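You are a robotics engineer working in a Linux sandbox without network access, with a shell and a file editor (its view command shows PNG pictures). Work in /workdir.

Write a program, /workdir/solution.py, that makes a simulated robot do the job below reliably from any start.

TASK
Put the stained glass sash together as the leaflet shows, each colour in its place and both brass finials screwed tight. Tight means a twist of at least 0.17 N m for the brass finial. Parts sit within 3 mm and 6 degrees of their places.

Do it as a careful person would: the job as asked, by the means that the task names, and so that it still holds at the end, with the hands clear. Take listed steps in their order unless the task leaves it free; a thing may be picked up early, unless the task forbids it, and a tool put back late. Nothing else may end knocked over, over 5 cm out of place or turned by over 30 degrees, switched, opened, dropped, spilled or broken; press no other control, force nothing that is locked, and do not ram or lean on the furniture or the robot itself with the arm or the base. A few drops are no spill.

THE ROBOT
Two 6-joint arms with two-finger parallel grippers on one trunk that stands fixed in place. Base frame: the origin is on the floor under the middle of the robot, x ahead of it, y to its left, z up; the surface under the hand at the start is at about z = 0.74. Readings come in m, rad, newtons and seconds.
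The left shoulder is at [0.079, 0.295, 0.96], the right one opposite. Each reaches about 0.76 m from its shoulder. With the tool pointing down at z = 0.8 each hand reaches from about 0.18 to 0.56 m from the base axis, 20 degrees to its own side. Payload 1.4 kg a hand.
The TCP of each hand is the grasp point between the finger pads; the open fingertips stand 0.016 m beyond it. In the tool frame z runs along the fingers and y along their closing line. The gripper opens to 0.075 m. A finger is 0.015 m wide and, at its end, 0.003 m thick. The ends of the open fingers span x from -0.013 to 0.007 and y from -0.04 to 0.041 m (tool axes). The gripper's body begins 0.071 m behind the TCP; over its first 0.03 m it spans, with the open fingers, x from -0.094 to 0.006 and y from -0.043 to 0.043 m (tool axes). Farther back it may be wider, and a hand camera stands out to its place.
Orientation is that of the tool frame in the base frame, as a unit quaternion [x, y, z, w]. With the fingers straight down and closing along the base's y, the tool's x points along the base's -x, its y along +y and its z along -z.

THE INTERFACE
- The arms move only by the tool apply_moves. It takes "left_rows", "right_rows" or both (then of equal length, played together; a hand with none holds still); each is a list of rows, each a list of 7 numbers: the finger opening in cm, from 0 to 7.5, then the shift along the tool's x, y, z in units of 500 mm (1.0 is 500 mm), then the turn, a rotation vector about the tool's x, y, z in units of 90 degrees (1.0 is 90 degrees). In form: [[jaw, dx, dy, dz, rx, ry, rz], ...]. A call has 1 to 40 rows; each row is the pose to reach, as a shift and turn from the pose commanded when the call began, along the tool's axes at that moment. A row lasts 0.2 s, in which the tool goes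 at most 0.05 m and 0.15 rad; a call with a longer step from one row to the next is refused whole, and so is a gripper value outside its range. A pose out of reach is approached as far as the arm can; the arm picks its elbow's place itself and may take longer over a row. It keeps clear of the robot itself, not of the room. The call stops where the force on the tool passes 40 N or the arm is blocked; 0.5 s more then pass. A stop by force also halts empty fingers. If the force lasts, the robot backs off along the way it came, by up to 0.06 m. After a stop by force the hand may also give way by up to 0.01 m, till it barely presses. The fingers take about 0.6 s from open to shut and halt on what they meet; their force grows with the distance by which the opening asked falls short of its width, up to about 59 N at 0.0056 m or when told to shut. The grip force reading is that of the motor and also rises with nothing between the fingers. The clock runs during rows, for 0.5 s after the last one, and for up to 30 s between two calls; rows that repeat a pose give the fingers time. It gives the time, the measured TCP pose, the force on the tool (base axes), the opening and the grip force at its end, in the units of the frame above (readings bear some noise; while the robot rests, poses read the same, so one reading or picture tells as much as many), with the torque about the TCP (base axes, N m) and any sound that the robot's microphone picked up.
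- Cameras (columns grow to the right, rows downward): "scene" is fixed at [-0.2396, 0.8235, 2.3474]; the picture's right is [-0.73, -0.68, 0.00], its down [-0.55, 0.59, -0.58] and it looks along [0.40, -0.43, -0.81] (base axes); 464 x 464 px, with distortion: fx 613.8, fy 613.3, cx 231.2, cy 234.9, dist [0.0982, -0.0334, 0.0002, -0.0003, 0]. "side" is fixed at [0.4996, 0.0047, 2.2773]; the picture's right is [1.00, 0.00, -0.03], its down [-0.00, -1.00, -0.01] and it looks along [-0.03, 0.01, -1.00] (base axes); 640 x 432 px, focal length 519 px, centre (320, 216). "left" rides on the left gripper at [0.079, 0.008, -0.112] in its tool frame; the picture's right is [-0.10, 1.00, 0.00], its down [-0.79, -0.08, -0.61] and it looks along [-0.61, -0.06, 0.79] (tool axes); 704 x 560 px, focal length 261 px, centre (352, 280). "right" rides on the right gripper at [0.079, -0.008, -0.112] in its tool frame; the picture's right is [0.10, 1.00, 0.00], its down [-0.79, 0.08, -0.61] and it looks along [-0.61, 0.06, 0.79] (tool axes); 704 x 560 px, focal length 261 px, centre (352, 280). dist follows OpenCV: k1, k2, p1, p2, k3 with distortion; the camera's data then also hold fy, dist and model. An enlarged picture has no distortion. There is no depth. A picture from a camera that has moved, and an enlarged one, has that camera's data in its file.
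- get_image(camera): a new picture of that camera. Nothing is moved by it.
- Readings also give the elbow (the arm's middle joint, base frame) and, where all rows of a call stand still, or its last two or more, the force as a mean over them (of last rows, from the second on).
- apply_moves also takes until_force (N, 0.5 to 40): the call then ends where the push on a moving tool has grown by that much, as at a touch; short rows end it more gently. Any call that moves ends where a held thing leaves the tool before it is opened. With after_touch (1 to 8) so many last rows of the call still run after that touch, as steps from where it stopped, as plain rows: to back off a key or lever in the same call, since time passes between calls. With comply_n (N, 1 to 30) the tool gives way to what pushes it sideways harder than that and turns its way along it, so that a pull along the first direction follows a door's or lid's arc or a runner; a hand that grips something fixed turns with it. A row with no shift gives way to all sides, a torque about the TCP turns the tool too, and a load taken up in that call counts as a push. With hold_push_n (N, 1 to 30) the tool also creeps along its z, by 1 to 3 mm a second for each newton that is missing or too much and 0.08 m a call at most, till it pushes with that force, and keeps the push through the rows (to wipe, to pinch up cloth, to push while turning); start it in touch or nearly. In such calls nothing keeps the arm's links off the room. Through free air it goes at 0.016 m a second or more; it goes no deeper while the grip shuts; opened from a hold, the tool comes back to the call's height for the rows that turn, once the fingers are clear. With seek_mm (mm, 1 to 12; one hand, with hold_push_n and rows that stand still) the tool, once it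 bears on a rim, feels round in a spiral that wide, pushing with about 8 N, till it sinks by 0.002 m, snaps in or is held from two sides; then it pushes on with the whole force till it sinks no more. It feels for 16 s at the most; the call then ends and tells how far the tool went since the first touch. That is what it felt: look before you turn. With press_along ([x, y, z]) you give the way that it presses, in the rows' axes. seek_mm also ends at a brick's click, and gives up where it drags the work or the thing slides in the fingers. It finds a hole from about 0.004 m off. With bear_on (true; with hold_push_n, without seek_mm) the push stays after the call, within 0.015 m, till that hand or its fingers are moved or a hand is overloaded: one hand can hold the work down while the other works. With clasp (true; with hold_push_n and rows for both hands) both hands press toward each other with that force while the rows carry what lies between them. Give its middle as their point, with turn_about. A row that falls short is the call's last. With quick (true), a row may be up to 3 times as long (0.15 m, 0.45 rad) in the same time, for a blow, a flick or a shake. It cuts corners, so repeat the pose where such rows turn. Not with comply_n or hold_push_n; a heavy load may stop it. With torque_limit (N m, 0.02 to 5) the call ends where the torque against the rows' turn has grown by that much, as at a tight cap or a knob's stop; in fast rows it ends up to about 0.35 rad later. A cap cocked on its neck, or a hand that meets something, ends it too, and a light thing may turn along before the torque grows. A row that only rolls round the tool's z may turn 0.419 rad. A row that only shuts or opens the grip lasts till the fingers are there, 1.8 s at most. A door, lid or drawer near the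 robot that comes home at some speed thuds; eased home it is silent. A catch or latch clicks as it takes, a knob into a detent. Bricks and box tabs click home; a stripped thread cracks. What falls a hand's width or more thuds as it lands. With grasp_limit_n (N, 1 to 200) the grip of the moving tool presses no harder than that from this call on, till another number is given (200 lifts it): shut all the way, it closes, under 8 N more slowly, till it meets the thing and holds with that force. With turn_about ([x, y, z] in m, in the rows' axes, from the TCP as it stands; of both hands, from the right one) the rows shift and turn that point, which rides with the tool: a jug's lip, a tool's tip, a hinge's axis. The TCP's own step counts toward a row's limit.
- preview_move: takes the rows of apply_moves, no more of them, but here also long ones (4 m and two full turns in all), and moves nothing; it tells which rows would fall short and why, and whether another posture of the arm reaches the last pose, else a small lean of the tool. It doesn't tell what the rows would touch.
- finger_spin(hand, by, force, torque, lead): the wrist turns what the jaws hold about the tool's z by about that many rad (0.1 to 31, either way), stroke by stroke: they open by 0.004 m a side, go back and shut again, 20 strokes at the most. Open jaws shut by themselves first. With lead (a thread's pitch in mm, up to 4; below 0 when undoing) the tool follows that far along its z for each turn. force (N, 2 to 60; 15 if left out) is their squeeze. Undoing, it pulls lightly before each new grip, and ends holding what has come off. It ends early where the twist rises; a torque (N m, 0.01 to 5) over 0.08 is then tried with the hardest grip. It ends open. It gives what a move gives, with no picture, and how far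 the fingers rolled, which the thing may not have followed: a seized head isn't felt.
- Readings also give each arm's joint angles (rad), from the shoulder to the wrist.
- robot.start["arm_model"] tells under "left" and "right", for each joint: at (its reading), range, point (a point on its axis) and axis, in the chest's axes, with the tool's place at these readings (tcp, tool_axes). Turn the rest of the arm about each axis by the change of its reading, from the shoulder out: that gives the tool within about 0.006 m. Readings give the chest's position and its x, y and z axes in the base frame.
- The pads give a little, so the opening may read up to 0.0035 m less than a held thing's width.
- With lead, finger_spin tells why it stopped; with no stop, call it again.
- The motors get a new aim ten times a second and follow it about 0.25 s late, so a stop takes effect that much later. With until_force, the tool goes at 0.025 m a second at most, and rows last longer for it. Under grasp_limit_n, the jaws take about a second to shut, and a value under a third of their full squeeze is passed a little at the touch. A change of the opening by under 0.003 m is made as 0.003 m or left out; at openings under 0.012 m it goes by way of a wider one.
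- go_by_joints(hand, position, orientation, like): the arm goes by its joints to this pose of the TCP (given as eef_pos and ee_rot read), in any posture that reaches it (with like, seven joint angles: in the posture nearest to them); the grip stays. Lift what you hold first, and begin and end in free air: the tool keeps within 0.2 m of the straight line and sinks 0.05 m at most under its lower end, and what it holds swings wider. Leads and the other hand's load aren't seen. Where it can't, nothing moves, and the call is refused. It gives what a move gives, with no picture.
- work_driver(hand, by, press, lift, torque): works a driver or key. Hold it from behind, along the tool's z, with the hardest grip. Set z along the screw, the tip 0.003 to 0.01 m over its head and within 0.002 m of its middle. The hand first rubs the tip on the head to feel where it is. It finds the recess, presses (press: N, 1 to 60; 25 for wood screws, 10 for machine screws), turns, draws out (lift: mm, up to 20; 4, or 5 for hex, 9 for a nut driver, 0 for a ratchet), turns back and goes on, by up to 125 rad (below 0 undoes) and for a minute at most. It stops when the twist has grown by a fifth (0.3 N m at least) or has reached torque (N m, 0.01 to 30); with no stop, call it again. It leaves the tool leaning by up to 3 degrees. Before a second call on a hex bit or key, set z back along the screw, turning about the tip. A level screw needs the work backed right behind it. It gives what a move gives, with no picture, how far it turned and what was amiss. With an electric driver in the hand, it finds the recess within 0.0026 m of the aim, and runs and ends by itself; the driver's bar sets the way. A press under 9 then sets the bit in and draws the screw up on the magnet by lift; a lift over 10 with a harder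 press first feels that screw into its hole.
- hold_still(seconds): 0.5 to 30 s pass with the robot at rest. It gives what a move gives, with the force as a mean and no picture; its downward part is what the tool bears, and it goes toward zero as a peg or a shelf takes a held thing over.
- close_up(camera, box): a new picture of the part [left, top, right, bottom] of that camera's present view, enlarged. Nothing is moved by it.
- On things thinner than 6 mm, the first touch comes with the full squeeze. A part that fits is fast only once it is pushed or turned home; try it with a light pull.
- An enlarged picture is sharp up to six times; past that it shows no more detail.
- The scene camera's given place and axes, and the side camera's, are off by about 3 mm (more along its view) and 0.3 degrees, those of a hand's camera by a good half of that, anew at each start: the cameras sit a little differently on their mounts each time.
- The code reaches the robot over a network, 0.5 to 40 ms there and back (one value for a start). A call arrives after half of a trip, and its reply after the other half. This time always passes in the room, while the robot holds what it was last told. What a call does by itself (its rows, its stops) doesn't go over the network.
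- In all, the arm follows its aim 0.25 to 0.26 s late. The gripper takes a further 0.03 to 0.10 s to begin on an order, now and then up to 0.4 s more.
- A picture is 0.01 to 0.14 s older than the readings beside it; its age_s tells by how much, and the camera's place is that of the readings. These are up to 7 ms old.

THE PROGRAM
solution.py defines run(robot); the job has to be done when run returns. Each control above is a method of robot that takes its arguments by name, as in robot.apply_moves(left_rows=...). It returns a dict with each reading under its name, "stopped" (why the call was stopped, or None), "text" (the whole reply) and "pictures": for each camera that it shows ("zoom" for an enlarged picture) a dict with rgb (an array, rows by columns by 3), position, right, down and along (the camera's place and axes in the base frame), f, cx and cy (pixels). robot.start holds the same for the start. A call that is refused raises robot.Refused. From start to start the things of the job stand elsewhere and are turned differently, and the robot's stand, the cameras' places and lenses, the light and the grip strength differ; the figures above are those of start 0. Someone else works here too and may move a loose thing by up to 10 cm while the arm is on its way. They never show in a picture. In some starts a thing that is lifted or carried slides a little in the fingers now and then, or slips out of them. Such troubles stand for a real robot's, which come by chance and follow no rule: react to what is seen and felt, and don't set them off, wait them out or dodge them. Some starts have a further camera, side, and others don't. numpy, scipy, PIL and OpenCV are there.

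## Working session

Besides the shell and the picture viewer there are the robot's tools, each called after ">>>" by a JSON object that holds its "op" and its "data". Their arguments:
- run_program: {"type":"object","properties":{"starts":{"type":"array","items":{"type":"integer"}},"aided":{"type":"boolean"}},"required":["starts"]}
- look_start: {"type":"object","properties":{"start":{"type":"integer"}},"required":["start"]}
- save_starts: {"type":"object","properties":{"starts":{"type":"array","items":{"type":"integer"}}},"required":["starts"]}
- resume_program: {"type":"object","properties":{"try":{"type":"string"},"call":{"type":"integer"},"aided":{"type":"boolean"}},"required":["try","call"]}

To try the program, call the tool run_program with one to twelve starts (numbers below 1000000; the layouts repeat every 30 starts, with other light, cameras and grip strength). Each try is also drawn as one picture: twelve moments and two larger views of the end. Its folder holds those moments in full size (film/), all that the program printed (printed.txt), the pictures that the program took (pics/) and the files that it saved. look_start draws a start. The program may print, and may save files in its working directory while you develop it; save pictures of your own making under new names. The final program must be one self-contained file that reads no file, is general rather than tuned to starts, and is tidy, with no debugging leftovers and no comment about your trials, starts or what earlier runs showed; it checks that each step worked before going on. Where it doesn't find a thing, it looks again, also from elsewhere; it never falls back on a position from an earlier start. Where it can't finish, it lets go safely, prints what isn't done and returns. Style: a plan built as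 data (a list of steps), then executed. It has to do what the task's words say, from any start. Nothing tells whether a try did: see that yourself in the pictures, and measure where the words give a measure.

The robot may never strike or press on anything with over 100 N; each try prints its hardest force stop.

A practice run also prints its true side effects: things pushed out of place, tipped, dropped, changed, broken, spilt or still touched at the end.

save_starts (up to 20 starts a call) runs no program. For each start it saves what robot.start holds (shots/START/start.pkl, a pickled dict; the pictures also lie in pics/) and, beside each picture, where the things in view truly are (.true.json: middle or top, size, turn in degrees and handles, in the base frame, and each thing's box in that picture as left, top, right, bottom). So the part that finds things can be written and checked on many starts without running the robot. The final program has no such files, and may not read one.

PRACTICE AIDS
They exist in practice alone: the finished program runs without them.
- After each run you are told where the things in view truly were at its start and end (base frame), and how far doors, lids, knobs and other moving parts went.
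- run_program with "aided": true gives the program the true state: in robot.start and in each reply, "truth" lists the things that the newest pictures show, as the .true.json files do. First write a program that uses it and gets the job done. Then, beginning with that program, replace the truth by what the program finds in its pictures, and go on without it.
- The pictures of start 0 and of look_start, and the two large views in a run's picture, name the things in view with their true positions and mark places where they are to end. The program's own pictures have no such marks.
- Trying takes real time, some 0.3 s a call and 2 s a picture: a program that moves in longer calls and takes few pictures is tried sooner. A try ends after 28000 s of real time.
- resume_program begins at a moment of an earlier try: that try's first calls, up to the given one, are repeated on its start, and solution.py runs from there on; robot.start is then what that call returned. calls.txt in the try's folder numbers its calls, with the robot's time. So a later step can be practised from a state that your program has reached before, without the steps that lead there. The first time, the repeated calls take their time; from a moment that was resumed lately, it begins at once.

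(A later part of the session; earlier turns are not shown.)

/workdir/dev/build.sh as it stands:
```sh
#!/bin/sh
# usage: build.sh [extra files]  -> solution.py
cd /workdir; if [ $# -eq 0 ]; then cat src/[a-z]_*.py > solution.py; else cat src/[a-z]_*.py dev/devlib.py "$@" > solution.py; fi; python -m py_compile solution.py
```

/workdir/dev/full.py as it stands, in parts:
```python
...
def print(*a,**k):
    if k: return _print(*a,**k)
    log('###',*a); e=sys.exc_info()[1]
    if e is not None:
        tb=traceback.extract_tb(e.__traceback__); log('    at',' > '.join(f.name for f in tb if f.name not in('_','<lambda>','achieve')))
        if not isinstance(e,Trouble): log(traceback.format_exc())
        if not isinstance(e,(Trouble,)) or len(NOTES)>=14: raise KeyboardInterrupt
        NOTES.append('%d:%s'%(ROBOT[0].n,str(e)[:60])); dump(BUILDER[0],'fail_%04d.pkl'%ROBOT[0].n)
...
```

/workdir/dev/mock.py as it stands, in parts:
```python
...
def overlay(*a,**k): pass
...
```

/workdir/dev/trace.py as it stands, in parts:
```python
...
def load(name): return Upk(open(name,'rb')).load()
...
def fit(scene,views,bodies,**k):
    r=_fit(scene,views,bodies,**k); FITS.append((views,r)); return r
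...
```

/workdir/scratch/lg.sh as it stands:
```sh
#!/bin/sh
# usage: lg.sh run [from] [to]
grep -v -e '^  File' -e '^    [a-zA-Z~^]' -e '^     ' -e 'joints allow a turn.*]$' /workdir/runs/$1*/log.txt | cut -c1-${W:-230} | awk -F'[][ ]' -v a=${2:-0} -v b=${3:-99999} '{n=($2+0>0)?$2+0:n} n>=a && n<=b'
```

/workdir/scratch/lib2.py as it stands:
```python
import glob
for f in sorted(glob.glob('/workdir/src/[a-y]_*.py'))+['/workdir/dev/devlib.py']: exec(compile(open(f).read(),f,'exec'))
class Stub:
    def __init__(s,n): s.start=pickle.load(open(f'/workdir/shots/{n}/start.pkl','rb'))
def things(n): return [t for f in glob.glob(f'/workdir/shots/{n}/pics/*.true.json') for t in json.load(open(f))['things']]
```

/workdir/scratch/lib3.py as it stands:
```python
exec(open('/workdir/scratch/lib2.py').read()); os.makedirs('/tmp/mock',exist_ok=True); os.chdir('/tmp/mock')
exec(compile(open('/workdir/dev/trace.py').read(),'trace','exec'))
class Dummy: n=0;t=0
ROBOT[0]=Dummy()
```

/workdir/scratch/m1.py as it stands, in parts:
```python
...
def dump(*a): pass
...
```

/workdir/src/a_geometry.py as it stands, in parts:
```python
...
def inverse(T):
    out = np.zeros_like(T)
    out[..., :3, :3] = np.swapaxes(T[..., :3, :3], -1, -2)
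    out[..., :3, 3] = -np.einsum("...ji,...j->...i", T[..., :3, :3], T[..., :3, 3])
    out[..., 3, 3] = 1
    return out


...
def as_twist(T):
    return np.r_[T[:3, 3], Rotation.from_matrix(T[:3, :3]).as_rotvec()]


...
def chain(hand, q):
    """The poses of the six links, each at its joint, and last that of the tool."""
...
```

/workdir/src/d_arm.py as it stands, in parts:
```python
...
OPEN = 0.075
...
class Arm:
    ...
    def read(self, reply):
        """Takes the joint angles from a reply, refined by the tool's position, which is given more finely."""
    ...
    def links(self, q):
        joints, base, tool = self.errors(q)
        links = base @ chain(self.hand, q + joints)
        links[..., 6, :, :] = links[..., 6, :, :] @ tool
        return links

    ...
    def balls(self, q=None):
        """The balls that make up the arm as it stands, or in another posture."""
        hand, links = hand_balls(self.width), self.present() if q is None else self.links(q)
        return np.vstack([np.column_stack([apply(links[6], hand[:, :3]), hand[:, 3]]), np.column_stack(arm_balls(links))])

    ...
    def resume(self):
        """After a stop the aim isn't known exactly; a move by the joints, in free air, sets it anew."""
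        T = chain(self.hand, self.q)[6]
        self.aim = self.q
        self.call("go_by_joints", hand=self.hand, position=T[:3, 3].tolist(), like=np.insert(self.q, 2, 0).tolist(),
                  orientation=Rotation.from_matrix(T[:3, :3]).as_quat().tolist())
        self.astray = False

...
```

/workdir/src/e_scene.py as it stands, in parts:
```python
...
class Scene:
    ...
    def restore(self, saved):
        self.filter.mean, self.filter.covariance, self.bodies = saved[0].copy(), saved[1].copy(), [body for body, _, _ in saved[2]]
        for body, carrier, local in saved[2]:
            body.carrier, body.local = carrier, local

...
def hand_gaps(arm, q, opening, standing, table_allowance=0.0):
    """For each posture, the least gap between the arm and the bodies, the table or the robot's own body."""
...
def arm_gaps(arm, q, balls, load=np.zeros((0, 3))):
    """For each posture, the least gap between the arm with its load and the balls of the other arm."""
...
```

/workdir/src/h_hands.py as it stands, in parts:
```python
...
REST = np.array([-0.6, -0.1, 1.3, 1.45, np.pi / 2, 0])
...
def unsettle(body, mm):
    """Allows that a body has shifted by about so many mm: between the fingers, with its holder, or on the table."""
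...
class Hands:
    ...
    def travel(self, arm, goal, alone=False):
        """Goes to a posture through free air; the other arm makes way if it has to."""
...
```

```bash
cd /workdir; tail -12 runs/021_start69/log.txt | cut -c1-200; ls -la --time-style=full-iso runs/021_start69 | tail -22; cat runs/021_start69/printed.txt | tail -5; tail -3 runs/021_start69/calls.txt; for s in 60 61 62 64 65 67 68; do echo $s; grep -h "site \|CARRY\|down at" runs/021_start$s/log.txt | head -24 | cut -c1-110; done
```

```text
[30 46s w128]  overview right hand 0.63 []
[30 46s w128] TASK 1 bring the frame and the parts in reach
[30 46s w641] site (36,-3,90) bad 3 192s croR croR~ heaR finL^ finL~ finR^ fraL
[30 46s w1021] site (36,-4,-260) bad 3 163s croR croR~ finL^ finL~ finL finR^ fraL
[30 46s w1339] site (36,-6,-260) bad 3 128s croR croR~ finL^ finL~ finL^ fraL
[30 46s w1731] site (38,-1,-260) bad 3 169s croL croR~ heaR finL^ finL~ finR^ fraL
[30 46s w2085] site (39,2,90) bad 3 209s croR~ heaR finL^ finL~ finR^ fraL
[30 46s w2326] site (35,-0,-260) bad 3 149s croR croR~ finL^ finL~ finL^ fraL
[30 46s w2661] site (36,1,90) bad 3 191s croR croR~ heaR finL^ finL~ finL^ fraL
[30 46s w2835] site (36,4,90) bad 3 173s croR croR~ heaR finL^ finL~ finL^ fraL
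[30 46s w2835] CARRY cross bar to (40,-26,-14)
[30 46s w2835] take cross bar right hand grasp [ 20.   0.  24.   0. 180.   0.]  at [27.5 -7.2 74.7]
total 2320
drwxr-xr-x  4 agent agent   4096 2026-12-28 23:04:48.523857886 +0000 .
drwxr-xr-x 38 agent agent   4096 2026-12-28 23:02:39.443853169 +0000 ..
drwxr-xr-x  2 agent agent   4096 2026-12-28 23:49:55.939541661 +0000 .link
-rw-r--r--  1 agent agent   1853 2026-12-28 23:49:55.887956838 +0000 log.txt
drwxr-xr-x  2 agent agent   4096 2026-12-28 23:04:47.182002316 +0000 pics
-rw-r--r--  1 agent agent      0 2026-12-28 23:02:39.566324592 +0000 printed.txt
-rw-r--r--  1 agent agent 119723 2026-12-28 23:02:39.248761741 +0000 solution.py
-rw-r--r--  1 agent agent 974880 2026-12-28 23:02:40.699853214 +0000 state_0000.pkl
-rw-r--r--  1 agent agent 719467 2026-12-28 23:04:48.539857887 +0000 state_0030.pkl
-rw-r--r--  1 agent agent  55618 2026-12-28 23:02:43.978503059 +0000 v0003.jpg
-rw-r--r--  1 agent agent  61506 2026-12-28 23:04:14.357054942 +0000 v0016.jpg
-rw-r--r--  1 agent agent  74863 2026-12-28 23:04:20.921270791 +0000 v0019.jpg
-rw-r--r--  1 agent agent  64203 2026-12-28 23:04:25.867857058 +0000 v0021.jpg
-rw-r--r--  1 agent agent  71910 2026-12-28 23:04:32.126109483 +0000 v0023.jpg
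-rw-r--r--  1 agent agent  61812 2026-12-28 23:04:37.621302126 +0000 v0025.jpg
-rw-r--r--  1 agent agent  64783 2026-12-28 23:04:43.011308255 +0000 v0027.jpg
-rw-r--r--  1 agent agent  58921 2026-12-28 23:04:48.509290927 +0000 v0030.jpg
60
[60 94s w438] site (35,-5,90) bad 2 54s croL~ heaR finL^ fraL finR^
[60 94s w661] site (35,-3,90) bad 2 86s croR heaR finL^ fraL finR^
[60 94s w960] site (35,-0,-260) bad 2 126s croR heaR finL^ fraR finR^
[60 94s w1166] site (36,2,90) bad 2 89s croR heaR finL^ fraL finR^
[60 94s w1376] site (37,-0,90) bad 2 85s croR heaR finL^ fraL finR^
[60 94s w1614] site (36,5,90) bad 2 103s croR heaR finL^ fraL finR^
[60 94s w1897] site (33,-0,90) bad 2 126s croR heaR finL^ fraL finR^
[60 94s w2017] site (36,7,90) bad 2 75s croR croL heaR finL^ fraL finR^
[60 94s w2017] CARRY cross bar to (46,30,-92)
[78 157s w2075]   down at (46,30,-113)
[78 157s w2075] CARRY head rail to (42,-38,-43)
[93 182s w2111]   down at (42,-38,-44)
[93 182s w2111] CARRY finial to (38,20,25)
[101 201s w2191] site (35,-5,90) bad 2 34s finR~ finR^ finL finL^ fraL
[101 201s w2257] site (35,-0,90) bad 2 33s finR~ finR^ finL finL^ fraL
[101 201s w2321] site (35,-3,90) bad 2 36s finR~ finR^ finL finL^ fraL
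[101 201s w2378] site (35,-5,90) bad 2 34s finR~ finR^ finL finL^ fraR
[101 201s w2451] site (38,-0,90) bad 2 34s croR finR~ finR^ finL finL^ fraL
[101 201s w2537] site (35,2,90) bad 2 42s finR~ finR finR^ finR~ finR^ fraL
[101 201s w2606] site (35,-1,-260) bad 2 34s finR~ finR^ finL finL^ fraR
[101 201s w2646] site (36,-1,80) bad 2 33s croR finR~ finR^ finL finL^ fraL
[101 201s w2646] CARRY finial to (37,-47,-128)
[117 259s w2704]   down at (37,-47,-144)
[117 259s w2704] CARRY finial to (38,-46,40)
61
[36 58s w177] site (33,2,90) bad 14 4s croL heaR finR^ finL finL^
[36 58s w192] site (36,2,90) bad 14 4s croL heaR finR^ finL finL^
[36 58s w208] site (33,1,70) bad 0 5s croL heaR finR^ finL~ finL^ fraL
[36 58s w208] CARRY cross bar to (36,52,-206)
[51 96s w248]   down at (36,52,-206)
[51 96s w248] CARRY head rail to (40,-44,-206)
[67 122s w299]   down at (40,-44,-206)
[67 122s w299] CARRY finial to (38,-10,-15)
[86 150s w334]   down at (38,-10,-15)
[86 150s w334] CARRY finial to (40,-5,59)
[101 179s w385]   down at (39,-4,44)
[101 179s w385] CARRY finial to (40,-4,-22)
[126 214s w442] site (33,1,70) bad 0 2s finL^ fraL
[126 214s w442] CARRY finial to (26,12,86)
[142 243s w476]   down at (26,12,86)
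[142 243s w476] CARRY frame to (33,1,70)
[158 287s w531]   down at (32,1,70)
62
[38 59s w199] site (33,-0,70) bad 0 5s croR heaR finR^ finL~ finL^ fraL
[38 59s w199] CARRY cross bar to (42,-40,-42)
[46 84s w249] site (33,-0,70) bad 0 5s croR heaR finR^ finL finL^ fraL
[46 84s w249] CARRY cross bar to (42,-38,36)
[61 110s w285]   down at (42,-38,36)
[61 110s w285] CARRY head rail to (48,-46,-147)
[79 143s w345]   down at (48,-46,-147)
[79 143s w345] CARRY finial to (30,-44,-168)
[94 170s w393]   down at (30,-44,-168)
[94 170s w393] CARRY finial to (28,17,-95)
[111 196s w431]   down at (28,17,-94)
[111 196s w431] CARRY finial to (34,54,12)
[129 226s w487]   down at (34,54,12)
[129 226s w487] CARRY frame to (33,-0,70)
[143 263s w537]   down at (33,0,70)
64
[60 78s w427] site (37,6,90) bad 1 66s croR finR finR finR^ finL finL^ fraL croL~
[60 78s w609] site (37,2,90) bad 2 70s croL finR finR^ finL finL finL fraL croL~
[60 78s w784] site (37,9,90) bad 2 69s croL finR finR^ finL~ finR finL^ fraL croL~
[60 78s w998] site (37,5,-260) bad 2 94s croL finR finR^ finL finL finL fraR croL~
[60 78s w1175] site (38,-0,90) bad 1 77s croL finR finR^ finL~ finL finL^ fraL croL~
[60 78s w1403] site (36,7,-260) bad 2 91s croR finR finR finR finL finL^ fraR croL~
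[60 78s w1585] site (34,2,90) bad 1 79s croR heaL finR finR^ finL finL^ fraR croL~
[60 78s w1908] site (33,4,-250) bad 2 139s heaR finR finR finR^ finL finL finL fraR croL~
[60 78s w1908] CARRY cross bar to (38,-46,55)
[79 146s w1983]   down at (38,-46,55)
[79 146s w1983] CARRY finial to (40,-15,-89)
[98 172s w2017]   down at (40,-15,-90)
[98 172s w2017] CARRY finial to (41,-16,-183)
[113 189s w2040]   down at (41,-16,-183)
[113 189s w2040] CARRY finial to (38,-16,-104)
[129 210s w2065]   down at (38,-16,-104)
[129 210s w2065] CARRY finial to (35,52,-27)
[148 234s w2097]   down at (35,52,-28)
[148 234s w2097] CARRY finial to (38,52,10)
[165 258s w2128]   down at (38,52,11)
[165 258s w2128] CARRY frame to (37,6,90)
[182 302s w2192]   down at (37,6,-270)
[182 302s w2192] CARRY cross bar to (48,-12,52)
[196 322s w2219]   down at (48,-12,-268)
65
[28 54s w216] site (33,1,90) bad 1 26s croL croL~ heaR finR^ finL^ fraR
[28 54s w293] site (35,5,80) bad 1 32s croR croL croL~ heaR finR^ finL^ fraL
[28 54s w443] site (33,-1,90) bad 1 59s croL croL~ heaR finR^ finL^ fraR
[28 54s w512] site (35,4,90) bad 1 27s croR croL croL~ heaR finR^ finL^ fraR
[28 54s w587] site (37,1,90) bad 1 27s croR croL croL~ heaR finR^ finL^ fraL
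[28 54s w733] site (35,-0,80) bad 1 58s croR croL croL~ heaR finR^ finL^ fraL
[28 54s w808] site (35,7,80) bad 1 29s croR croL~ heaR finR^ finL^ fraL
[28 54s w877] site (34,10,90) bad 1 27s croR croL~ heaR finR^ finL^ fraR
[28 54s w877] CARRY cross bar to (42,26,72)
[47 116s w943]   down at (42,26,73)
[47 116s w943] CARRY cross bar to (32,52,-269)
[62 149s w1000]   down at (32,52,71)
[62 149s w1000] CARRY head rail to (42,-44,-225)
[77 176s w1035]   down at (42,-44,-225)
[77 176s w1035] CARRY finial to (36,-24,-62)
[92 198s w1062]   down at (36,-24,-62)
[92 198s w1062] CARRY finial to (40,56,-19)
[117 239s w1171] site (33,1,90) bad 1 11s fraL
[117 239s w1204] site (35,-0,90) bad 1 11s croR fraR
[117 239s w1234] site (35,2,90) bad 1 11s fraL
[117 239s w1262] site (38,-0,90) bad 1 11s croR fraL
[117 239s w1292] site (35,1,80) bad 1 11s croR fraL
[117 239s w1319] site (35,-1,80) bad 1 11s croR fraL
[117 239s w1346] site (37,1,-260) bad 1 11s croR fraR
67
[42 66s w224] site (34,-0,-250) bad 0 3s croL finR^ finL^ fraR
[42 66s w224] CARRY cross bar to (34,40,-127)
[58 102s w277]   down at (34,40,-127)
[58 102s w277] CARRY finial to (42,-40,47)
[83 150s w378] site (34,-0,-250) bad 0 2s finL^ fraL
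[83 150s w378] CARRY finial to (32,54,-23)
[100 179s w416]   down at (32,54,-22)
[100 179s w416] CARRY frame to (34,-0,-250)
[114 212s w466]   down at (34,-0,-250)
68
[56 68s w244] site (37,-4,90) bad 0 3s croL~ heaR finR^ finL^ fraR
[56 68s w244] CARRY cross bar to (38,50,-12)
[72 97s w274]   down at (38,50,-12)
[72 97s w274] CARRY head rail to (40,-52,-25)
[87 124s w332]   down at (40,-52,-25)
[87 124s w332] CARRY finial to (28,-2,-258)
[102 149s w366]   down at (28,-2,-258)
[102 149s w366] CARRY finial to (42,42,-88)
[118 173s w397]   down at (42,42,-87)
[118 173s w397] CARRY frame to (37,-4,90)
[132 199s w434]   down at (37,-4,90)tail: cannot open 'runs/021_start69/calls.txt' for reading: No such file or directory
```

```bash
cd /workdir; grep -h -B2 "LOST" runs/021_start6[0-7]/log.txt | grep -v "###\| at \|^--\|site\|settle" | cut -c1-200 | head -60; ls runs/021_start6[0-7]/o*.jpg | tr '\n' ' ' | sed 's/runs.021_start//g'; cat scratch/mo.py
```

```text
[93 182s w2111] CARRY finial to (38,20,25)
[95 191s w2123]   LOST l finial 0.00/0.00/0.00 d[ 0.  0. -0.  0.  0.  0.]
[98 197s w2132]   LOST lr finial 0.00/0.00/0.01 d[ 0.  0. -0.  0.  0.  0.]
[108 188s w396]   width 23.8 force 54
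[111 193s w406]   LOST l finial 0.02/0.02/0.03 d[ 0. -0.  0.  0.  0.  0.]
[120 206s w423]   LOST l finial 0.04/0.04/0.03 d[0. 0. 0. 0. 0. 0.]
[123 210s w429]   LOST lr finial 0.07/0.06/0.05 d[0. 0. 0. 0. 0. 0.]
[563 896s w1625]   LOST r finial 0.00/0.00/0.00 d[0. 0. 0. 0. 0. 0.]
[567 902s w1635]   LOST lr finial 0.00/0.00/0.00 d[0. 0. 0. 0. 0. 0.]
[38 59s w199] CARRY cross bar to (42,-40,-42)
[40 72s w213]   LOST r cross bar 0.00/0.02/0.02 d[0. 0. 0. 0. 0. 0.]
[43 79s w225]   LOST lr cross bar 0.00/0.00/0.01 d[0. 0. 0. 0. 0. 0.]
[726 1194s w2278]   look lr finial 0.45 d[-0.  -0.   5.4  0.   0.1 -0. ]
[730 1208s w2301]   LOST lr finial 0.43/0.43/0.43 d[0. 0. 0. 0. 0. 0.]; frame -1.00/-1.00/-1.00 d[0. 0. 0. 0. 0. 0.]
[746 1234s w2347]   twist 25 False h 5.4 off [   1.7    0.6    1.9 -155.1]
[749 1238s w2355]   LOST lr finial 0.42/0.42/0.42 d[ 0.  0. -0.  0.  0.  0.]; frame -1.00/-1.00/-1.00 d[0. 0. 0. 0. 0. 0.]
[763 1263s w2397]   twist 25 False h 4.8 off [   1.3    1.1    1.5 -160. ]
[766 1267s w2406]   LOST lr finial 0.43/0.43/0.43 d[0. 0. 0. 0. 0. 0.]; frame -1.00/-1.00/-1.00 d[0. 0. 0. 0. 0. 0.]
[780 1292s w2449]   twist 25 False h 4.4 off [   2.5    0.8    1.3 -155.4]
[783 1296s w2457]   LOST lr finial 0.42/0.43/0.43 d[0. 0. 0. 0. 0. 0.]; frame -1.00/-1.00/-1.00 d[0. 0. 0. 0. 0. 0.]
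[789 1304s w2468]   look lr frame 0.64 d[-0.4 -0.2 -0.   0.   0.   0. ]
[793 1309s w2476]   LOST lr finial 0.44/0.44/0.44 d[0. 0. 0. 0. 0. 0.]; frame -1.00/-1.00/-1.00 d[0. 0. 0. 0. 0. 0.]
[807 1334s w2522]   twist 25 False h 3.8 off [   2.1    0.6    0.9 -155.5]
[810 1338s w2529]   LOST lr finial 0.44/0.44/0.44 d[0. 0. 0. 0. 0. 0.]; frame -1.00/-1.00/-1.00 d[0. 0. 0. 0. 0. 0.]
[824 1363s w2568]   twist 25 False h 3.2 off [   1.1    0.9    1.8 -155.5]
[827 1366s w2577]   LOST lr finial 0.43/0.43/0.43 d[0. 0. 0. 0. 0. 0.]; frame -1.00/-1.00/-1.00 d[0. 0. 0. 0. 0. 0.]
[842 1392s w2620]   twist 25 False h 2.7 off [   1.7    0.7   -0.4 -155.4]
[845 1396s w2629]   LOST lr finial 0.42/0.42/0.42 d[0. 0. 0. 0. 0. 0.]; frame -1.00/-1.00/-1.00 d[0. 0. 0. 0. 0. 0.]
[255 432s w2437]   LOST l blue pane 0.12/0.14/0.12 d[-0.  0.  0.  0.  0.  0.]
[99 209s w1075]   width 23.8 force 50
[102 219s w1105]   look l finial 0.11/0.15/0.20 d[  4.5  -0.    3.1  -1.8 -12.5  -0.1]
[108 228s w1119]   LOST l finial 0.04/0.05/0.03 d[0. 0. 0. 0. 0. 0.]
[112 235s w1129]   LOST lr finial 0.04/0.02/0.02 d[0. 0. 0. 0. 0. 0.]
[128 303s w1438]    ! apply_moves left hand out of reach, approached as far as the arm can: row 23 (row 23: the arm would meet the other arm; short by 0.003 m and 0.0 rad)
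[131 306s w1442]    ! apply_moves left hand out of reach, approached as far as the arm can: row 2 (row 2: the arm can't take that pose from this posture; short by 0.022 m and 0.017 rad)
[132 306s w1445]   LOST l frame -1.00/-1.00/-1.00 d[0. 0. 0. 0. 0. 0.]
[65 113s w291]   width 23.6 force 60
[68 126s w331]   look r finial 0.11/0.21/0.19 d[ 2.1  0.1  3.4 -0.6 -6.4  0. ]
[74 134s w343]   LOST r finial 0.05/0.05/0.04 d[0. 0. 0. 0. 0. 0.]
[78 144s w361]   LOST lr finial 0.00/0.01/0.01 d[0. 0. 0. 0. 0. 0.]
60/o0095_0.jpg 60/o0098_0.jpg 60/o0098_1.jpg 61/o0111_0.jpg 61/o0120_0.jpg 61/o0123_0.jpg 61/o0123_1.jpg 61/o0563_0.jpg 61/o0567_0.jpg 61/o0567_1.jpg 62/o0040_0.jpg 62/o0043_0.jpg 62/o0043_1.jpg 62/o0730_0.jpg 62/o0730_1.jpg 62/o0749_0.jpg 62/o0749_1.jpg 62/o0766_0.jpg 62/o0766_1.jpg 62/o0783_0.jpg 62/o0783_1.jpg 62/o0793_0.jpg 62/o0793_1.jpg 62/o0810_0.jpg 62/o0810_1.jpg 62/o0827_0.jpg 62/o0827_1.jpg 62/o0845_0.jpg 62/o0845_1.jpg 64/o0255_0.jpg 65/o0108_0.jpg 65/o0112_0.jpg 65/o0112_1.jpg 65/o0132_0.jpg 67/o0074_0.jpg 67/o0078_0.jpg 67/o0078_1.jpg import sys,cv2,numpy as np
# usage: mo.py out cols scale files...
out,cols,sc=sys.argv[1],int(sys.argv[2]),float(sys.argv[3])
ims=[]
for f in sys.argv[4:]:
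    rot=f.endswith(':r'); f=f[:-2] if rot else f
    im=cv2.imread(f)
    if rot: im=im[::-1,::-1].copy()
    im=cv2.resize(im,None,fx=sc,fy=sc,interpolation=cv2.INTER_AREA if sc<1 else cv2.INTER_CUBIC)
    cv2.putText(im,f.split('/')[-1][:-4],(3,14),0,0.5,(0,255,255),1); ims.append(im)
H=max(i.shape[0] for i in ims);W=max(i.shape[1] for i in ims)
ims=[cv2.copyMakeBorder(i,0,H-i.shape[0],0,W-i.shape[1],0) for i in ims]
while len(ims)%cols: ims.append(ims[0]*0)
cv2.imwrite(out,np.vstack([np.hstack(ims[i:i+cols]) for i in range(0,len(ims),cols)]))
```

```bash
cd /workdir/runs; python ../scratch/mo.py /tmp/m.png 4 0.55 021_start60/o0095_0.jpg 021_start61/o0111_0.jpg 021_start61/o0120_0.jpg 021_start61/o0563_0.jpg 021_start62/o0040_0.jpg 021_start64/o0255_0.jpg 021_start65/o0108_0.jpg 021_start67/o0074_0.jpg 021_start61/o0123_0.jpg 021_start65/o0112_1.jpg 021_start67/o0078_0.jpg 021_start68/o0738_1.jpg
```

```text
(no output)
```

View /tmp/m.png

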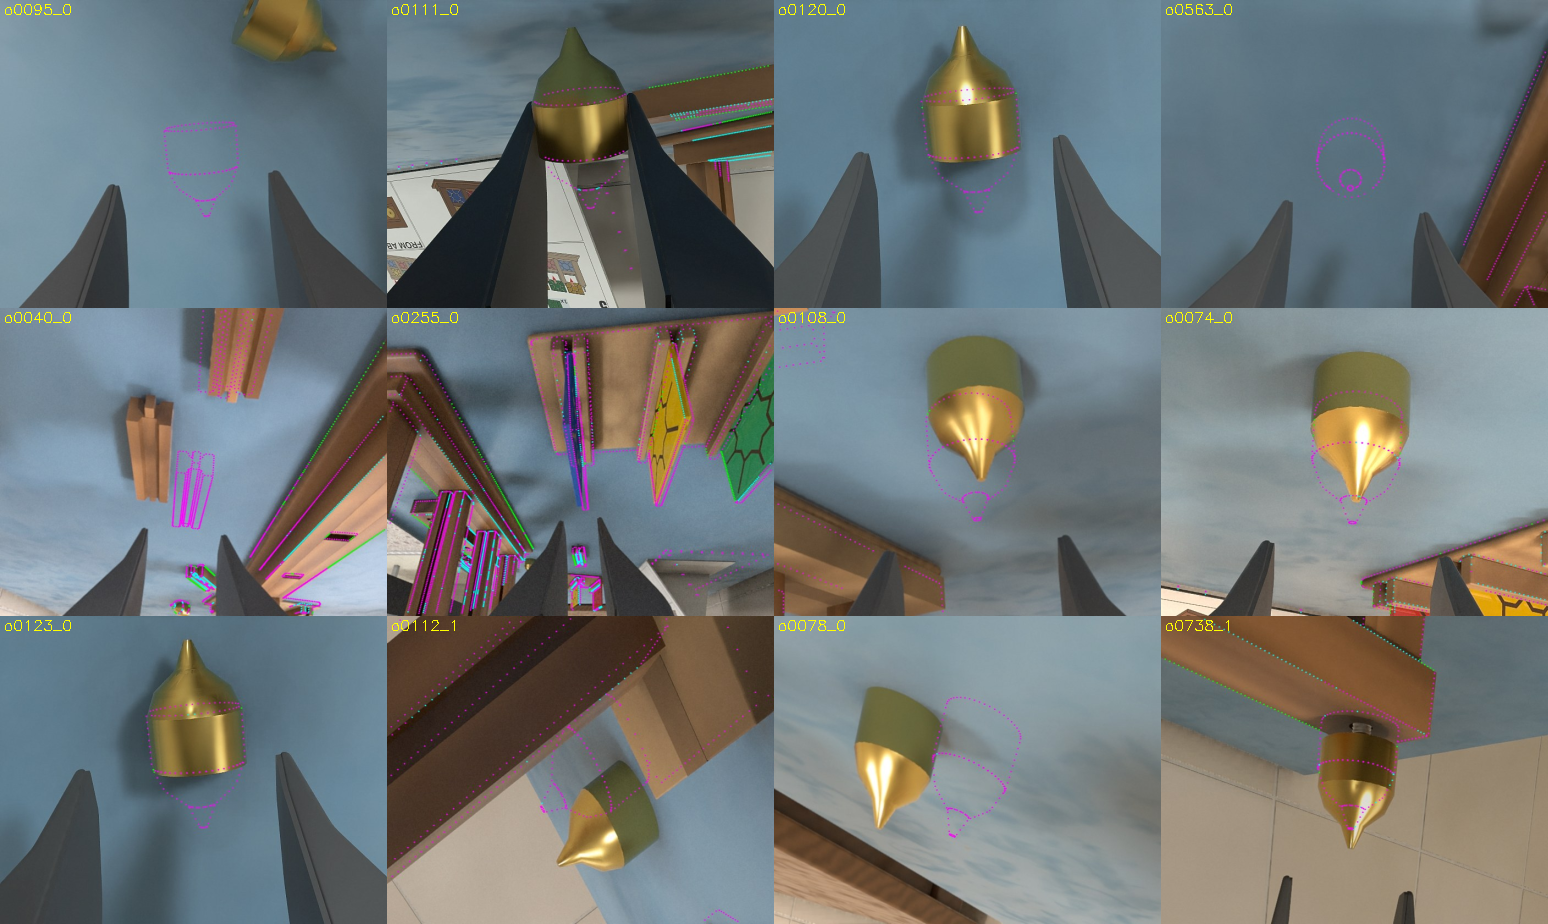

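```bash
cd /workdir/runs; ls 021_start65/pics | grep png | sed -n '20,50p' | tr '\n' ' '; echo; ls 021_start67/pics | grep png | sed -n '14,36p' | tr '\n' ' '; W=200 sh ../scratch/lg.sh 021_start65 92 108;  W=200 sh ../scratch/lg.sh 021_start67 58 74; W=200 sh ../scratch/lg.sh 021_start61 0 142 | grep -i "fini"; cat ../src/f_search.py
```

```text
031_right.png 034_left.png 036_right.png 039_zoom.png 041_zoom.png 052_zoom.png 058_zoom.png 062_zoom.png 064_zoom.png 076_zoom.png 079_zoom.png 081_zoom.png 087_right.png 093_zoom.png 096_zoom.png 098_zoom.png 104_zoom.png 110_zoom.png 113_zoom.png 115_zoom.png 122_zoom.png 128_zoom.png 132_zoom.png 133_zoom.png 135_left.png 136_zoom.png 137_zoom.png 138_zoom.png 141_zoom.png 143_left.png 155_left.png 
016_zoom.png 017_zoom.png 019_zoom.png 020_zoom.png 021_zoom.png 022_zoom.png 023_zoom.png 026_right.png 027_zoom.png 029_zoom.png 030_zoom.png 031_zoom.png 032_zoom.png 033_zoom.png 034_zoom.png 035_zoom.png 038_left.png 040_right.png 041_zoom.png 044_left.png 046_right.png 049_left.png 051_right.png [92 198s w1062]   look r finial 0.39 d[-0.2 -0.5  0.  -0.   0.   0.1]
[92 198s w1062]   down at (36,-24,-62)
[92 198s w1062] CARRY finial to (40,56,-19)
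[92 198s w1062] take finial left hand grasp [-10.   0.  11.   0. 110.   0.]  at [32.3 33.5 75.2]
[94 204s w1071]   look l finial 0.36 d[ 0.   0.5 -0.6  0.   0.   0. ]
[96 206s w1073]   look l finial 0.46 d[-0.  -0.   0.3  0.   0.   0. ]
[98 208s w1074]   settle 1 [ 0.6   1.33 -0.18] -> [ 0.59  0.83 -0.25] [ 0.09 -0.03  0.15]
[99 209s w1075]   width 23.8 force 50
[102 219s w1105]   look l finial 0.11/0.15/0.20 d[  4.5  -0.    3.1  -1.8 -12.5  -0.1]
[108 228s w1119]   LOST l finial 0.04/0.05/0.03 d[0. 0. 0. 0. 0. 0.]
[108 228s w1119] ### Couldn't bring the frame and the parts in reach yet: the finial isn't where it was.
[108 228s w1119]     at prepare > carry > set_down > locate
[58 102s w277]   look l cross bar 0.57 d[-0.  0.  0. -0.  0. -0.]
[58 102s w277]   down at (34,40,-127)
[58 102s w277] CARRY finial to (42,-40,47)
[58 102s w277] take finial right hand grasp [-10.   0.  11.   0. 110.   0.]  at [35.3  1.2 75.3]
[60 109s w286]   look r finial 0.40 d[ 0.  -0.3 -0.3 -0.1  0.   0. ]
[62 111s w288]   look r finial 0.48 d[-0.   0.4 -1.2 -0.4  0.   0. ]
[64 112s w290]   settle 1 [-1.08 -0.68 -2.68] -> [-0.03 -0.15 -0.99] [ 0.   -0.07  0.02]
[65 113s w291]   width 23.6 force 60
[68 126s w331]   look r finial 0.11/0.21/0.19 d[ 2.1  0.1  3.4 -0.6 -6.4  0. ]
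[74 134s w343]   LOST r finial 0.05/0.05/0.04 d[0. 0. 0. 0. 0. 0.]
[74 134s w343] ### Couldn't bring the frame and the parts in reach yet: the finial isn't where it was.
[74 134s w343]     at prepare > carry > set_down > locate
[3 3s w4]  overview left hand 0.00 ['frame', 'rack', 'rack', 'block', 'head rail', 'cross bar', 'cross bar', 'cross bar', 'finial', 'finial']
[16 3s w103]   prove finial True [ 43. -13.] 43
[21 35s w110]  overview right hand 0.54 ['block', 'finial']
[24 35s w129]   prove finial True [63. 42.] 53
[67 122s w299] CARRY finial to (38,-10,-15)
[67 122s w299] take finial right hand grasp [ -9.   0.  12.   0. 120.   0.]  at [ 43.  -11.   75.2]
[69 128s w305]   look r finial 0.48 d[ 0.   0.1 -0.2  0.1  0.   0. ]
[71 130s w307]   look r finial 0.46 d[ 0.  -0.1  0.1 -0.1  0.  -0. ]
[80 141s w324]   look r finial 0.45 d[-0.2 -0.   0.6 -0.3 -2.  -0. ]
[86 150s w334]   look r finial 0.44 d[-2.5 -0.6  0.   0.  -0.   0.8]
[86 150s w334] CARRY finial to (40,-5,59)
[86 150s w334] take finial left hand grasp [-10.   1.   4.  14.  60.   8.] rough at [62.2 44.9 75.3]
[88 156s w341]   look l finial 0.35 d[ 0.   0.1  0.8 -1.   0.  -0. ]
[90 157s w343]   look l finial 0.38 d[ 0.  -0.8 -0.  -0.7  0.   0. ]
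[101 179s w385]   look l finial 0.35 d[ 0.   3.2  3.7 -0.7  0.  -0. ]
[101 179s w385] CARRY finial to (40,-4,-22)
[101 179s w385] take finial left hand grasp [-10.   0.  11.   0. 110.   0.]  at [40.6 -3.2 75.2]
[103 182s w389]   look l finial 0.18/0.05/0.08 d[ 0.   0.1  0.5  0.   0.  -0. ]
[105 184s w393]   look l finial 0.18/0.06/0.06 d[ 0.  -0.1 -0.3  0.1  0.  -0. ]
[111 193s w406]   LOST l finial 0.02/0.02/0.03 d[ 0. -0.  0.  0.  0.  0.]
[111 193s w406] ### Couldn't bring the frame and the parts in reach yet: the finial isn't where it was.
[120 206s w423]   LOST l finial 0.04/0.04/0.03 d[0. 0. 0. 0. 0. 0.]
[120 206s w423] ### Couldn't bring the frame and the parts in reach yet: the finial isn't where it was.
[123 210s w429]   LOST lr finial 0.07/0.06/0.05 d[0. 0. 0. 0. 0. 0.]
[125 214s w435]  overview left hand 0.62 ['finial']
[126 214s w437]   prove finial True [40. -5.] 40
[126 214s w442] CARRY finial to (26,12,86)
[126 214s w442] take finial left hand grasp [ -10.   -0.   11. -160.    0.  -83.]  at [39.6 -4.5 75.2]
[129 224s w452]   look l finial 0.49 d[-0.  -1.2  0.4 -0.3 -0.   0. ]
[131 226s w455]   look l finial 0.45 d[ 0.  -0.2  0.   0.2 -0.  -0. ]
[136 236s w467]   look l finial 0.52 d[-0.1  0.   0.3 -0.4 -0.2  0. ]
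[142 243s w476]   look l finial 0.44 d[-0.1  0.8  0.   0.   0.   0.1]


# ---------------------------------------------------------------------------------------------------------------------
# Searching. Pixels are sorted by their hue, as log(red / green) and log(blue / green) less those of the table; a group of
# parts is then tried at many poses against the pixels that no known body explains.

HUES = np.array([[TABLE, 0, 0], [TABLE, 0.08, -0.07], [PAPER, 0.22, -0.14], [PAPER, 0.34, -0.27], [WOOD, 0.52, -0.46],
                 [WOOD, 0.66, -0.62], [BRASS, 0.18, -0.4], [BRASS, 0.22, -0.6], [BRASS, 0.38, -0.66], [BRASS, 0.5, -0.98],
                 [YELLOW, 0.53, -1.35], [RED, 1.35, -0.2], [GREEN, -0.6, -0.65], [BLUE, -0.15, 0.45]])
FINIAL_LYING = shift([-9 * MM, 0, 12.3 * MM]) @ turn(Y, np.pi / 2)
RESTS = {"finial": [FINIAL_LYING, np.eye(4)],
         "cross bar": [np.eye(4), shift([0, 7 * MM, 10 * MM]) @ turn(X, np.pi / 2)],
         "head rail": [np.eye(4), shift([0, 10 * MM, 15 * MM]) @ turn(X, np.pi / 2)],
         "upright": [shift([-85 * MM, 0, 10 * MM]) @ turn(Y, np.pi / 2), shift([0, 85 * MM, 12 * MM]) @ turn(X, np.pi / 2)],
         **{colour + " pane": [shift([0, 32 * MM, 2 * MM]) @ turn(X, np.pi / 2)] for colour in GLASS}}
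CONTENTS = {"rack": [("blue pane", shift([0, k * RACK_PITCH * MM, 6 * MM])) for k in (-1, 0, 1)],
            "block": [("upright", shift([0, s * 35 * MM, 6 * MM])) for s in (-1, 1)]}
SPOTS = grid(np.arange(0.1, 1.2, 0.01), np.arange(-1, 1, 0.01), [TABLE_Z]).reshape(110, 200, 3)


def at_rest(kind, T):
    """The pose in which a body comes to rest on the table when it is let go at T."""
    rest = max(RESTS.get(kind, [np.eye(4)]), key=lambda rest: abs(rest[2, :3] @ T[2, :3]))
    rest = turn(X, np.pi * (rest[2, :3] @ T[2, :3] < 0)) @ rest
    T = T @ inverse(rest)
    yaw = np.arctan2(T[1, 0] - T[0, 1], T[0, 0] + T[1, 1])
    T = shift([*T[:2, 3], 0]) @ turn(Z, yaw % np.pi if kind == "frame" else yaw) @ rest
    return shift((TABLE_Z - apply(T, SHAPES[kind].box)[:, 2].min()) * Z) @ T


def log_colours(view):
    logs = np.log(cv2.blur(view.rgb, (3, 3)) + np.float32(8))
    return logs - logs[..., [1]] * [1, 0, 1]


def at_points(view, image, points, outside):
    """What an image of a view holds at points of the room."""
    pixels, depths = view.project(points)
    column, row = np.moveaxis(np.clip(np.rint(pixels), 0, view.size - 1).astype(int), -1, 0)
    return np.where(view.shows(pixels, depths), image[row, column], outside)


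def table_colour(view):
    points = grid(np.arange(0.3, 0.6, 0.01), np.arange(-0.5, 0.5, 0.01), [TABLE_Z])
    colours = np.column_stack([at_points(view, channel, points, np.nan) for channel in np.moveaxis(log_colours(view), -1, 0)])
    colours = colours[~np.isnan(colours[:, 0])]
    return np.median(colours[np.argsort(colours[:, 0] - colours[:, 2])[:len(colours) // 2]], axis=0)


def materials_in(view):
    """The material of each pixel. What is grey and dark may be the robot, and so may hide anything."""
    colours = log_colours(view) - view.camera.table_colour
    labels = HUES[cdist(colours[..., ::2].reshape(-1, 2), HUES[:, 1:]).argmin(axis=1), 0].astype(np.uint8).reshape(colours.shape[:2])
    return np.where((labels == PAPER) & (colours[..., 1] < 0.15), np.uint8(UNKNOWN), labels)


def silhouette(view, parts):
    """The pixels that some solids, each with its pose, cover."""
    covered = np.zeros(view.size[::-1], np.uint8)
    for solids, T in parts:
        for hull in solids.hulls:
            pixels, depths = view.project(apply(T, hull.points))
            if depths.min() > 0.03:
                cv2.fillConvexPoly(covered, cv2.convexHull(np.rint(pixels).astype(np.int32)), 1)
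    return covered


def unexplained(view, labels, scene):
    """The materials of the pixels, with those of the known parts blanked out."""
    covered = silhouette(view, [(body.shape.rough, T) for body, T in scene.poses(scene.all("leaflet")).items()])
    size = 2 * int(view.f / 130) + 1
    return np.where((cv2.dilate(covered, np.ones((size, size))) > 0) & (labels != TABLE), np.uint8(UNKNOWN), labels)


def largest_patch(marks):
    """The spots of SPOTS that make up the largest solid patch of the marked ones."""
    _, pieces, sizes, _ = cv2.connectedComponentsWithStats(cv2.morphologyEx(np.uint8(marks), cv2.MORPH_OPEN, np.ones((4, 4))))
    return SPOTS[pieces == 1 + np.argmax([*sizes[1:, -1], 0])]


class Template:
    """Points in a body at rest and in those it carries, which should show their materials, and points round it, which shouldn't."""

    def __init__(self, group, rest):
        self.group, self.rest, self.material = group, rest, group[0].shape.material
        parts = [(body.shape, rest @ inverse(group[0].pose()) @ body.pose()) for body in group]
        self.inner = [(shape.material, apply(T, shape.inner)) for shape, T in parts]
        self.corners = np.vstack([apply(T, shape.box) for shape, T in parts])
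        foot = bounding_box(self.corners[:8])[[0, 2, 6, 4]] * [1, 1, 0]
        self.radius = np.linalg.norm(np.ptp(foot, axis=0)) / 2
        foot += np.sign(foot - foot.mean(axis=0)) * 0.014
        self.ring = np.vstack([along(a, b, self.radius / 3) for a, b in zip(foot, np.roll(foot, 1, axis=0))])

    def scores(self, view, maps, spots, yaws):
        """How well the pixels bear out each pose, by spot and yaw; 1 at best."""
        def mean(material, points):
            turned = apply(turn(Z, yaws), points)
            return np.vstack([at_points(view, maps[material], some[:, None, None] + turned, 0).mean(axis=-1)
                              for some in np.array_split(spots, 1 + len(spots) * turned.size // 1000000)])

        inside = np.mean([mean(material, points) for material, points in self.inner], axis=0)
        return (inside - 0.7 * mean(PAPER, self.ring)) * np.minimum(1, mean(TABLE, self.ring) / 0.4)

    def search(self, scene, view, labels):
        """The best few poses on the table, each with its score."""
        labels = unexplained(view, labels, scene)
        maps = {TABLE: labels == TABLE, PAPER: np.isin(labels, (self.material, PAPER))}
        for material, _ in self.inner:
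            matching = np.isin(labels, list(GLASS.values()) if material in GLASS.values() else material)
            maps[material] = cv2.GaussianBlur(np.where(matching, 1, -1.0 * np.isin(labels, (TABLE, PAPER))), (0, 0), 1)
        step, size = max(self.radius / 14, 4 * MM), int(view.f * self.radius) | 1
        spots, yaws = grid(np.arange(0.15, 0.95, step), np.arange(-0.8, 0.8, step), [TABLE_Z]), np.arange(0, 2 * np.pi, step / self.radius)
        near = np.min([cv2.dilate(np.uint8(maps[material] > 0.3), np.ones((size, size))) for material in (self.material, TABLE)], axis=0)
        spots = spots[(at_points(view, near, spots + 0.01 * Z, 0) > 0) & (scene.inside_table(spots) > self.radius ** 2 * 2)]
        scores = self.scores(view, maps, spots, yaws) if len(spots) else np.zeros(1)
        found = []
        while len(found) < 4 and scores.max() > 0.1:
            k, j = np.unravel_index(scores.argmax(), scores.shape)
            fine_spots, fine_yaws = spots[k] + step / 3 * grid(range(-3, 4), range(-3, 4), [0]), yaws[j] + np.linspace(-1, 1, 7) * step / self.radius
            fine = self.scores(view, maps, fine_spots, fine_yaws)
            best = np.unravel_index(fine.argmax(), fine.shape)
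            found.append((fine[best], shift(fine_spots[best[0]]) @ turn(Z, fine_yaws[best[1]])))
            scores[np.linalg.norm(spots - spots[k], axis=1) < max(0.025, self.radius / 4)] = 0
        return found

    def refined(self, scene, view, labels, T):
        """For a small part in a close view, the pose near T whose silhouette covers most of what isn't table."""
        labels = unexplained(view, labels, scene)
        evidence = np.select([labels == self.material, labels == TABLE], [1, -1], 0.1).astype(np.float32)
        shape, best = self.group[0].shape, (0, T)
        for P in T @ turn(Z, np.arange(0, 360, 10) * DEG):
            drawn = silhouette(view, [(shape, P @ self.rest)])
            x, y, w, h = cv2.boundingRect(drawn)
            if drawn.any():
                _, score, _, (left, top) = cv2.minMaxLoc(cv2.matchTemplate(evidence, np.float32(drawn[y:y + h, x:x + w]), cv2.TM_CCORR))
                rays = view.rays(view.project(P[None, :3, 3])[0] + [[0, 0], [left - x, top - y]])
                way = np.diff(rays / rays[:, 2:] * (TABLE_Z - view.camera.pose()[2, 3]), axis=0)[0]
                if score > best[0] and np.linalg.norm(way) < 0.03:
                    best = score, shift(way) @ P
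        return best[1]


def glass_of(view, labels, T):
    """The kind of the pane that stands at T."""
    seen = at_points(view, labels, apply(T, grid(np.linspace(-0.03, 0.03, 15), [0], np.linspace(0.04, 0.06, 6))), UNKNOWN)
    return max(GLASS, key=lambda colour: np.sum(seen == GLASS[colour])) + " pane"
```

```bash
cd /workdir/runs; ls 021_start67/pics | grep png | sed -n '37,46p' | tr '\n' ' '; ls 021_start61/pics | grep png | sed -n '28,44p' | tr '\n' ' '; W=200 sh ../scratch/lg.sh 021_start61 86 111 | grep -v "^\[[0-9]* [0-9]*s w[0-9]*\]   settle" ; python ../scratch/mo.py /tmp/m.png 4 0.55 021_start65/pics/{096,098,104,110}_zoom.png
```

```text
054_zoom.png 056_zoom.png 064_zoom.png 071_zoom.png 074_zoom.png 076_zoom.png 083_zoom.png 090_zoom.png 094_zoom.png 095_zoom.png 041_right.png 043_left.png 046_right.png 049_zoom.png 051_zoom.png 057_zoom.png 064_zoom.png 067_zoom.png 069_zoom.png 077_right.png 084_zoom.png 086_zoom.png 089_zoom.png 099_zoom.png 106_zoom.png 108_zoom.png 110_zoom.png [86 150s w334]   look r finial 0.44 d[-2.5 -0.6  0.   0.  -0.   0.8]
[86 150s w334]   down at (38,-10,-15)
[86 150s w334] CARRY finial to (40,-5,59)
[86 150s w334] take finial left hand grasp [-10.   1.   4.  14.  60.   8.] rough at [62.2 44.9 75.3]
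[88 156s w341]   look l finial 0.35 d[ 0.   0.1  0.8 -1.   0.  -0. ]
[90 157s w343]   look l finial 0.38 d[ 0.  -0.8 -0.  -0.7  0.   0. ]
[92 160s w345]   width 23.0 force 54
[101 179s w385]   look l finial 0.35 d[ 0.   3.2  3.7 -0.7  0.  -0. ]
[101 179s w385]   down at (39,-4,44)
[101 179s w385] CARRY finial to (40,-4,-22)
[101 179s w385] take finial left hand grasp [-10.   0.  11.   0. 110.   0.]  at [40.6 -3.2 75.2]
[103 182s w389]   look l finial 0.18/0.05/0.08 d[ 0.   0.1  0.5  0.   0.  -0. ]
[105 184s w393]   look l finial 0.18/0.06/0.06 d[ 0.  -0.1 -0.3  0.1  0.  -0. ]
[108 188s w396]   width 23.8 force 54
[111 193s w406]   LOST l finial 0.02/0.02/0.03 d[ 0. -0.  0.  0.  0.  0.]
[111 193s w406] ### Couldn't bring the frame and the parts in reach yet: the finial isn't where it was.
[111 193s w406]     at prepare > carry > locate
```

View /tmp/m.png

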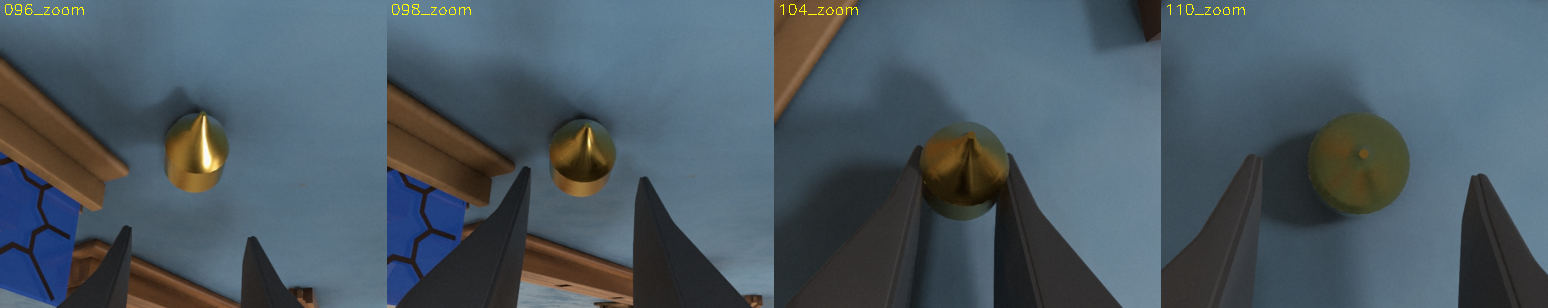

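```bash
cd /workdir; cat > dev/ex11.py <<'E'
import re
def run(robot):
    H=Hands(robot); L,R=H.arms; rng=np.random.default_rng(int(robot.start['left_eef_pos'][0]*1e4)); out=[]
    for a in H.arms: H.travel(a,REST)
    def sample(arm,n=4000):
        q=rng.uniform([-0.2,-0.5,0.6,-0.3,0.6,-1.7],[1.5,1.0,2.4,1.5,2.5,1.7],(n,6)); T=arm.links(q)[:,6]
        ok=(T[:,2,3]>0.99)&(T[:,2,3]<1.15)&(T[:,0,3]>0.22)&(np.abs(T[:,1,3])<0.25)&(T[:,2,2]<0.1)
        q=q[ok]; return q[hand_gaps(arm,q,OPEN,{})>0.025]
    for k in range(10):
        a,b=(L,R) if k%2 else (R,L)
        try:
            for x in H.arms:
                if x.astray: x.resume()
            H.travel(a,REST,alone=True); H.travel(b,sample(b)[0],alone=True)
        except Trouble as e: print('skip',e); continue
        qs=sample(a,20000); g=arm_gaps(a,qs,b.balls()); qs=qs[(g>0.0)&(g<0.085)][:25]
        for q in qs:
            path=np.linspace(a.aim,q,41)[1:]; gap=arm_gaps(a,path,b.balls())
            steps=inverse(chain(a.hand,a.aim)[6])@chain(a.hand,path)[:,6]
            rows=[[7.5,*(as_twist(s)/np.repeat([.5,np.pi/2],3)).tolist()] for s in steps]
            try: r=robot.preview_move(**{a.hand+'_rows':rows})
            except robot.Refused as e: print('refused',e); continue
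            out.append((a.hand,path,b.q,gap,r['text']))
    pickle.dump(out,open('prev.pkl','wb')); print(len(out))
E
sh dev/build.sh dev/ex11.py; cat > scratch/q3.py <<'E'
exec(open('/workdir/scratch/lib3.py').read())
scene,saved,bodies,views=load(sys.argv[1])
for mm in (0.7,4,11):
    scene.restore(saved)
    for b in bodies: unsettle(b,mm)
    r=fit(scene,views,scene.bodies); print(mm,{str(b)[:6]:round(v,2) for b,v in r.items()})
    if mm==0.7: overlay(scene,views[0],'/tmp/m.png')
E
OMP_NUM_THREADS=1 python scratch/q3.py /workdir/runs/021_start64/loc_0255.pkl
```

```text
0.7 {'blue p': np.float64(0.12), 'frame': np.float64(0.5), 'uprigh': np.float64(0.52), 'cross ': np.float64(0.52), 'yellow': np.float64(0.56), 'green ': np.float64(0.63), 'rack': np.float64(0.54), 'head r': np.float64(0.64), 'red pa': np.float64(0.52)}
4 {'blue p': np.float64(0.14), 'frame': np.float64(0.5), 'uprigh': np.float64(0.52), 'cross ': np.float64(0.51), 'yellow': np.float64(0.57), 'green ': np.float64(0.63), 'rack': np.float64(0.54), 'head r': np.float64(0.64), 'red pa': np.float64(0.51)}
11 {'blue p': np.float64(0.13), 'frame': np.float64(0.5), 'uprigh': np.float64(0.52), 'cross ': np.float64(0.52), 'yellow': np.float64(0.56), 'green ': np.float64(0.63), 'rack': np.float64(0.54), 'head r': np.float64(0.64), 'red pa': np.float64(0.51)}
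```

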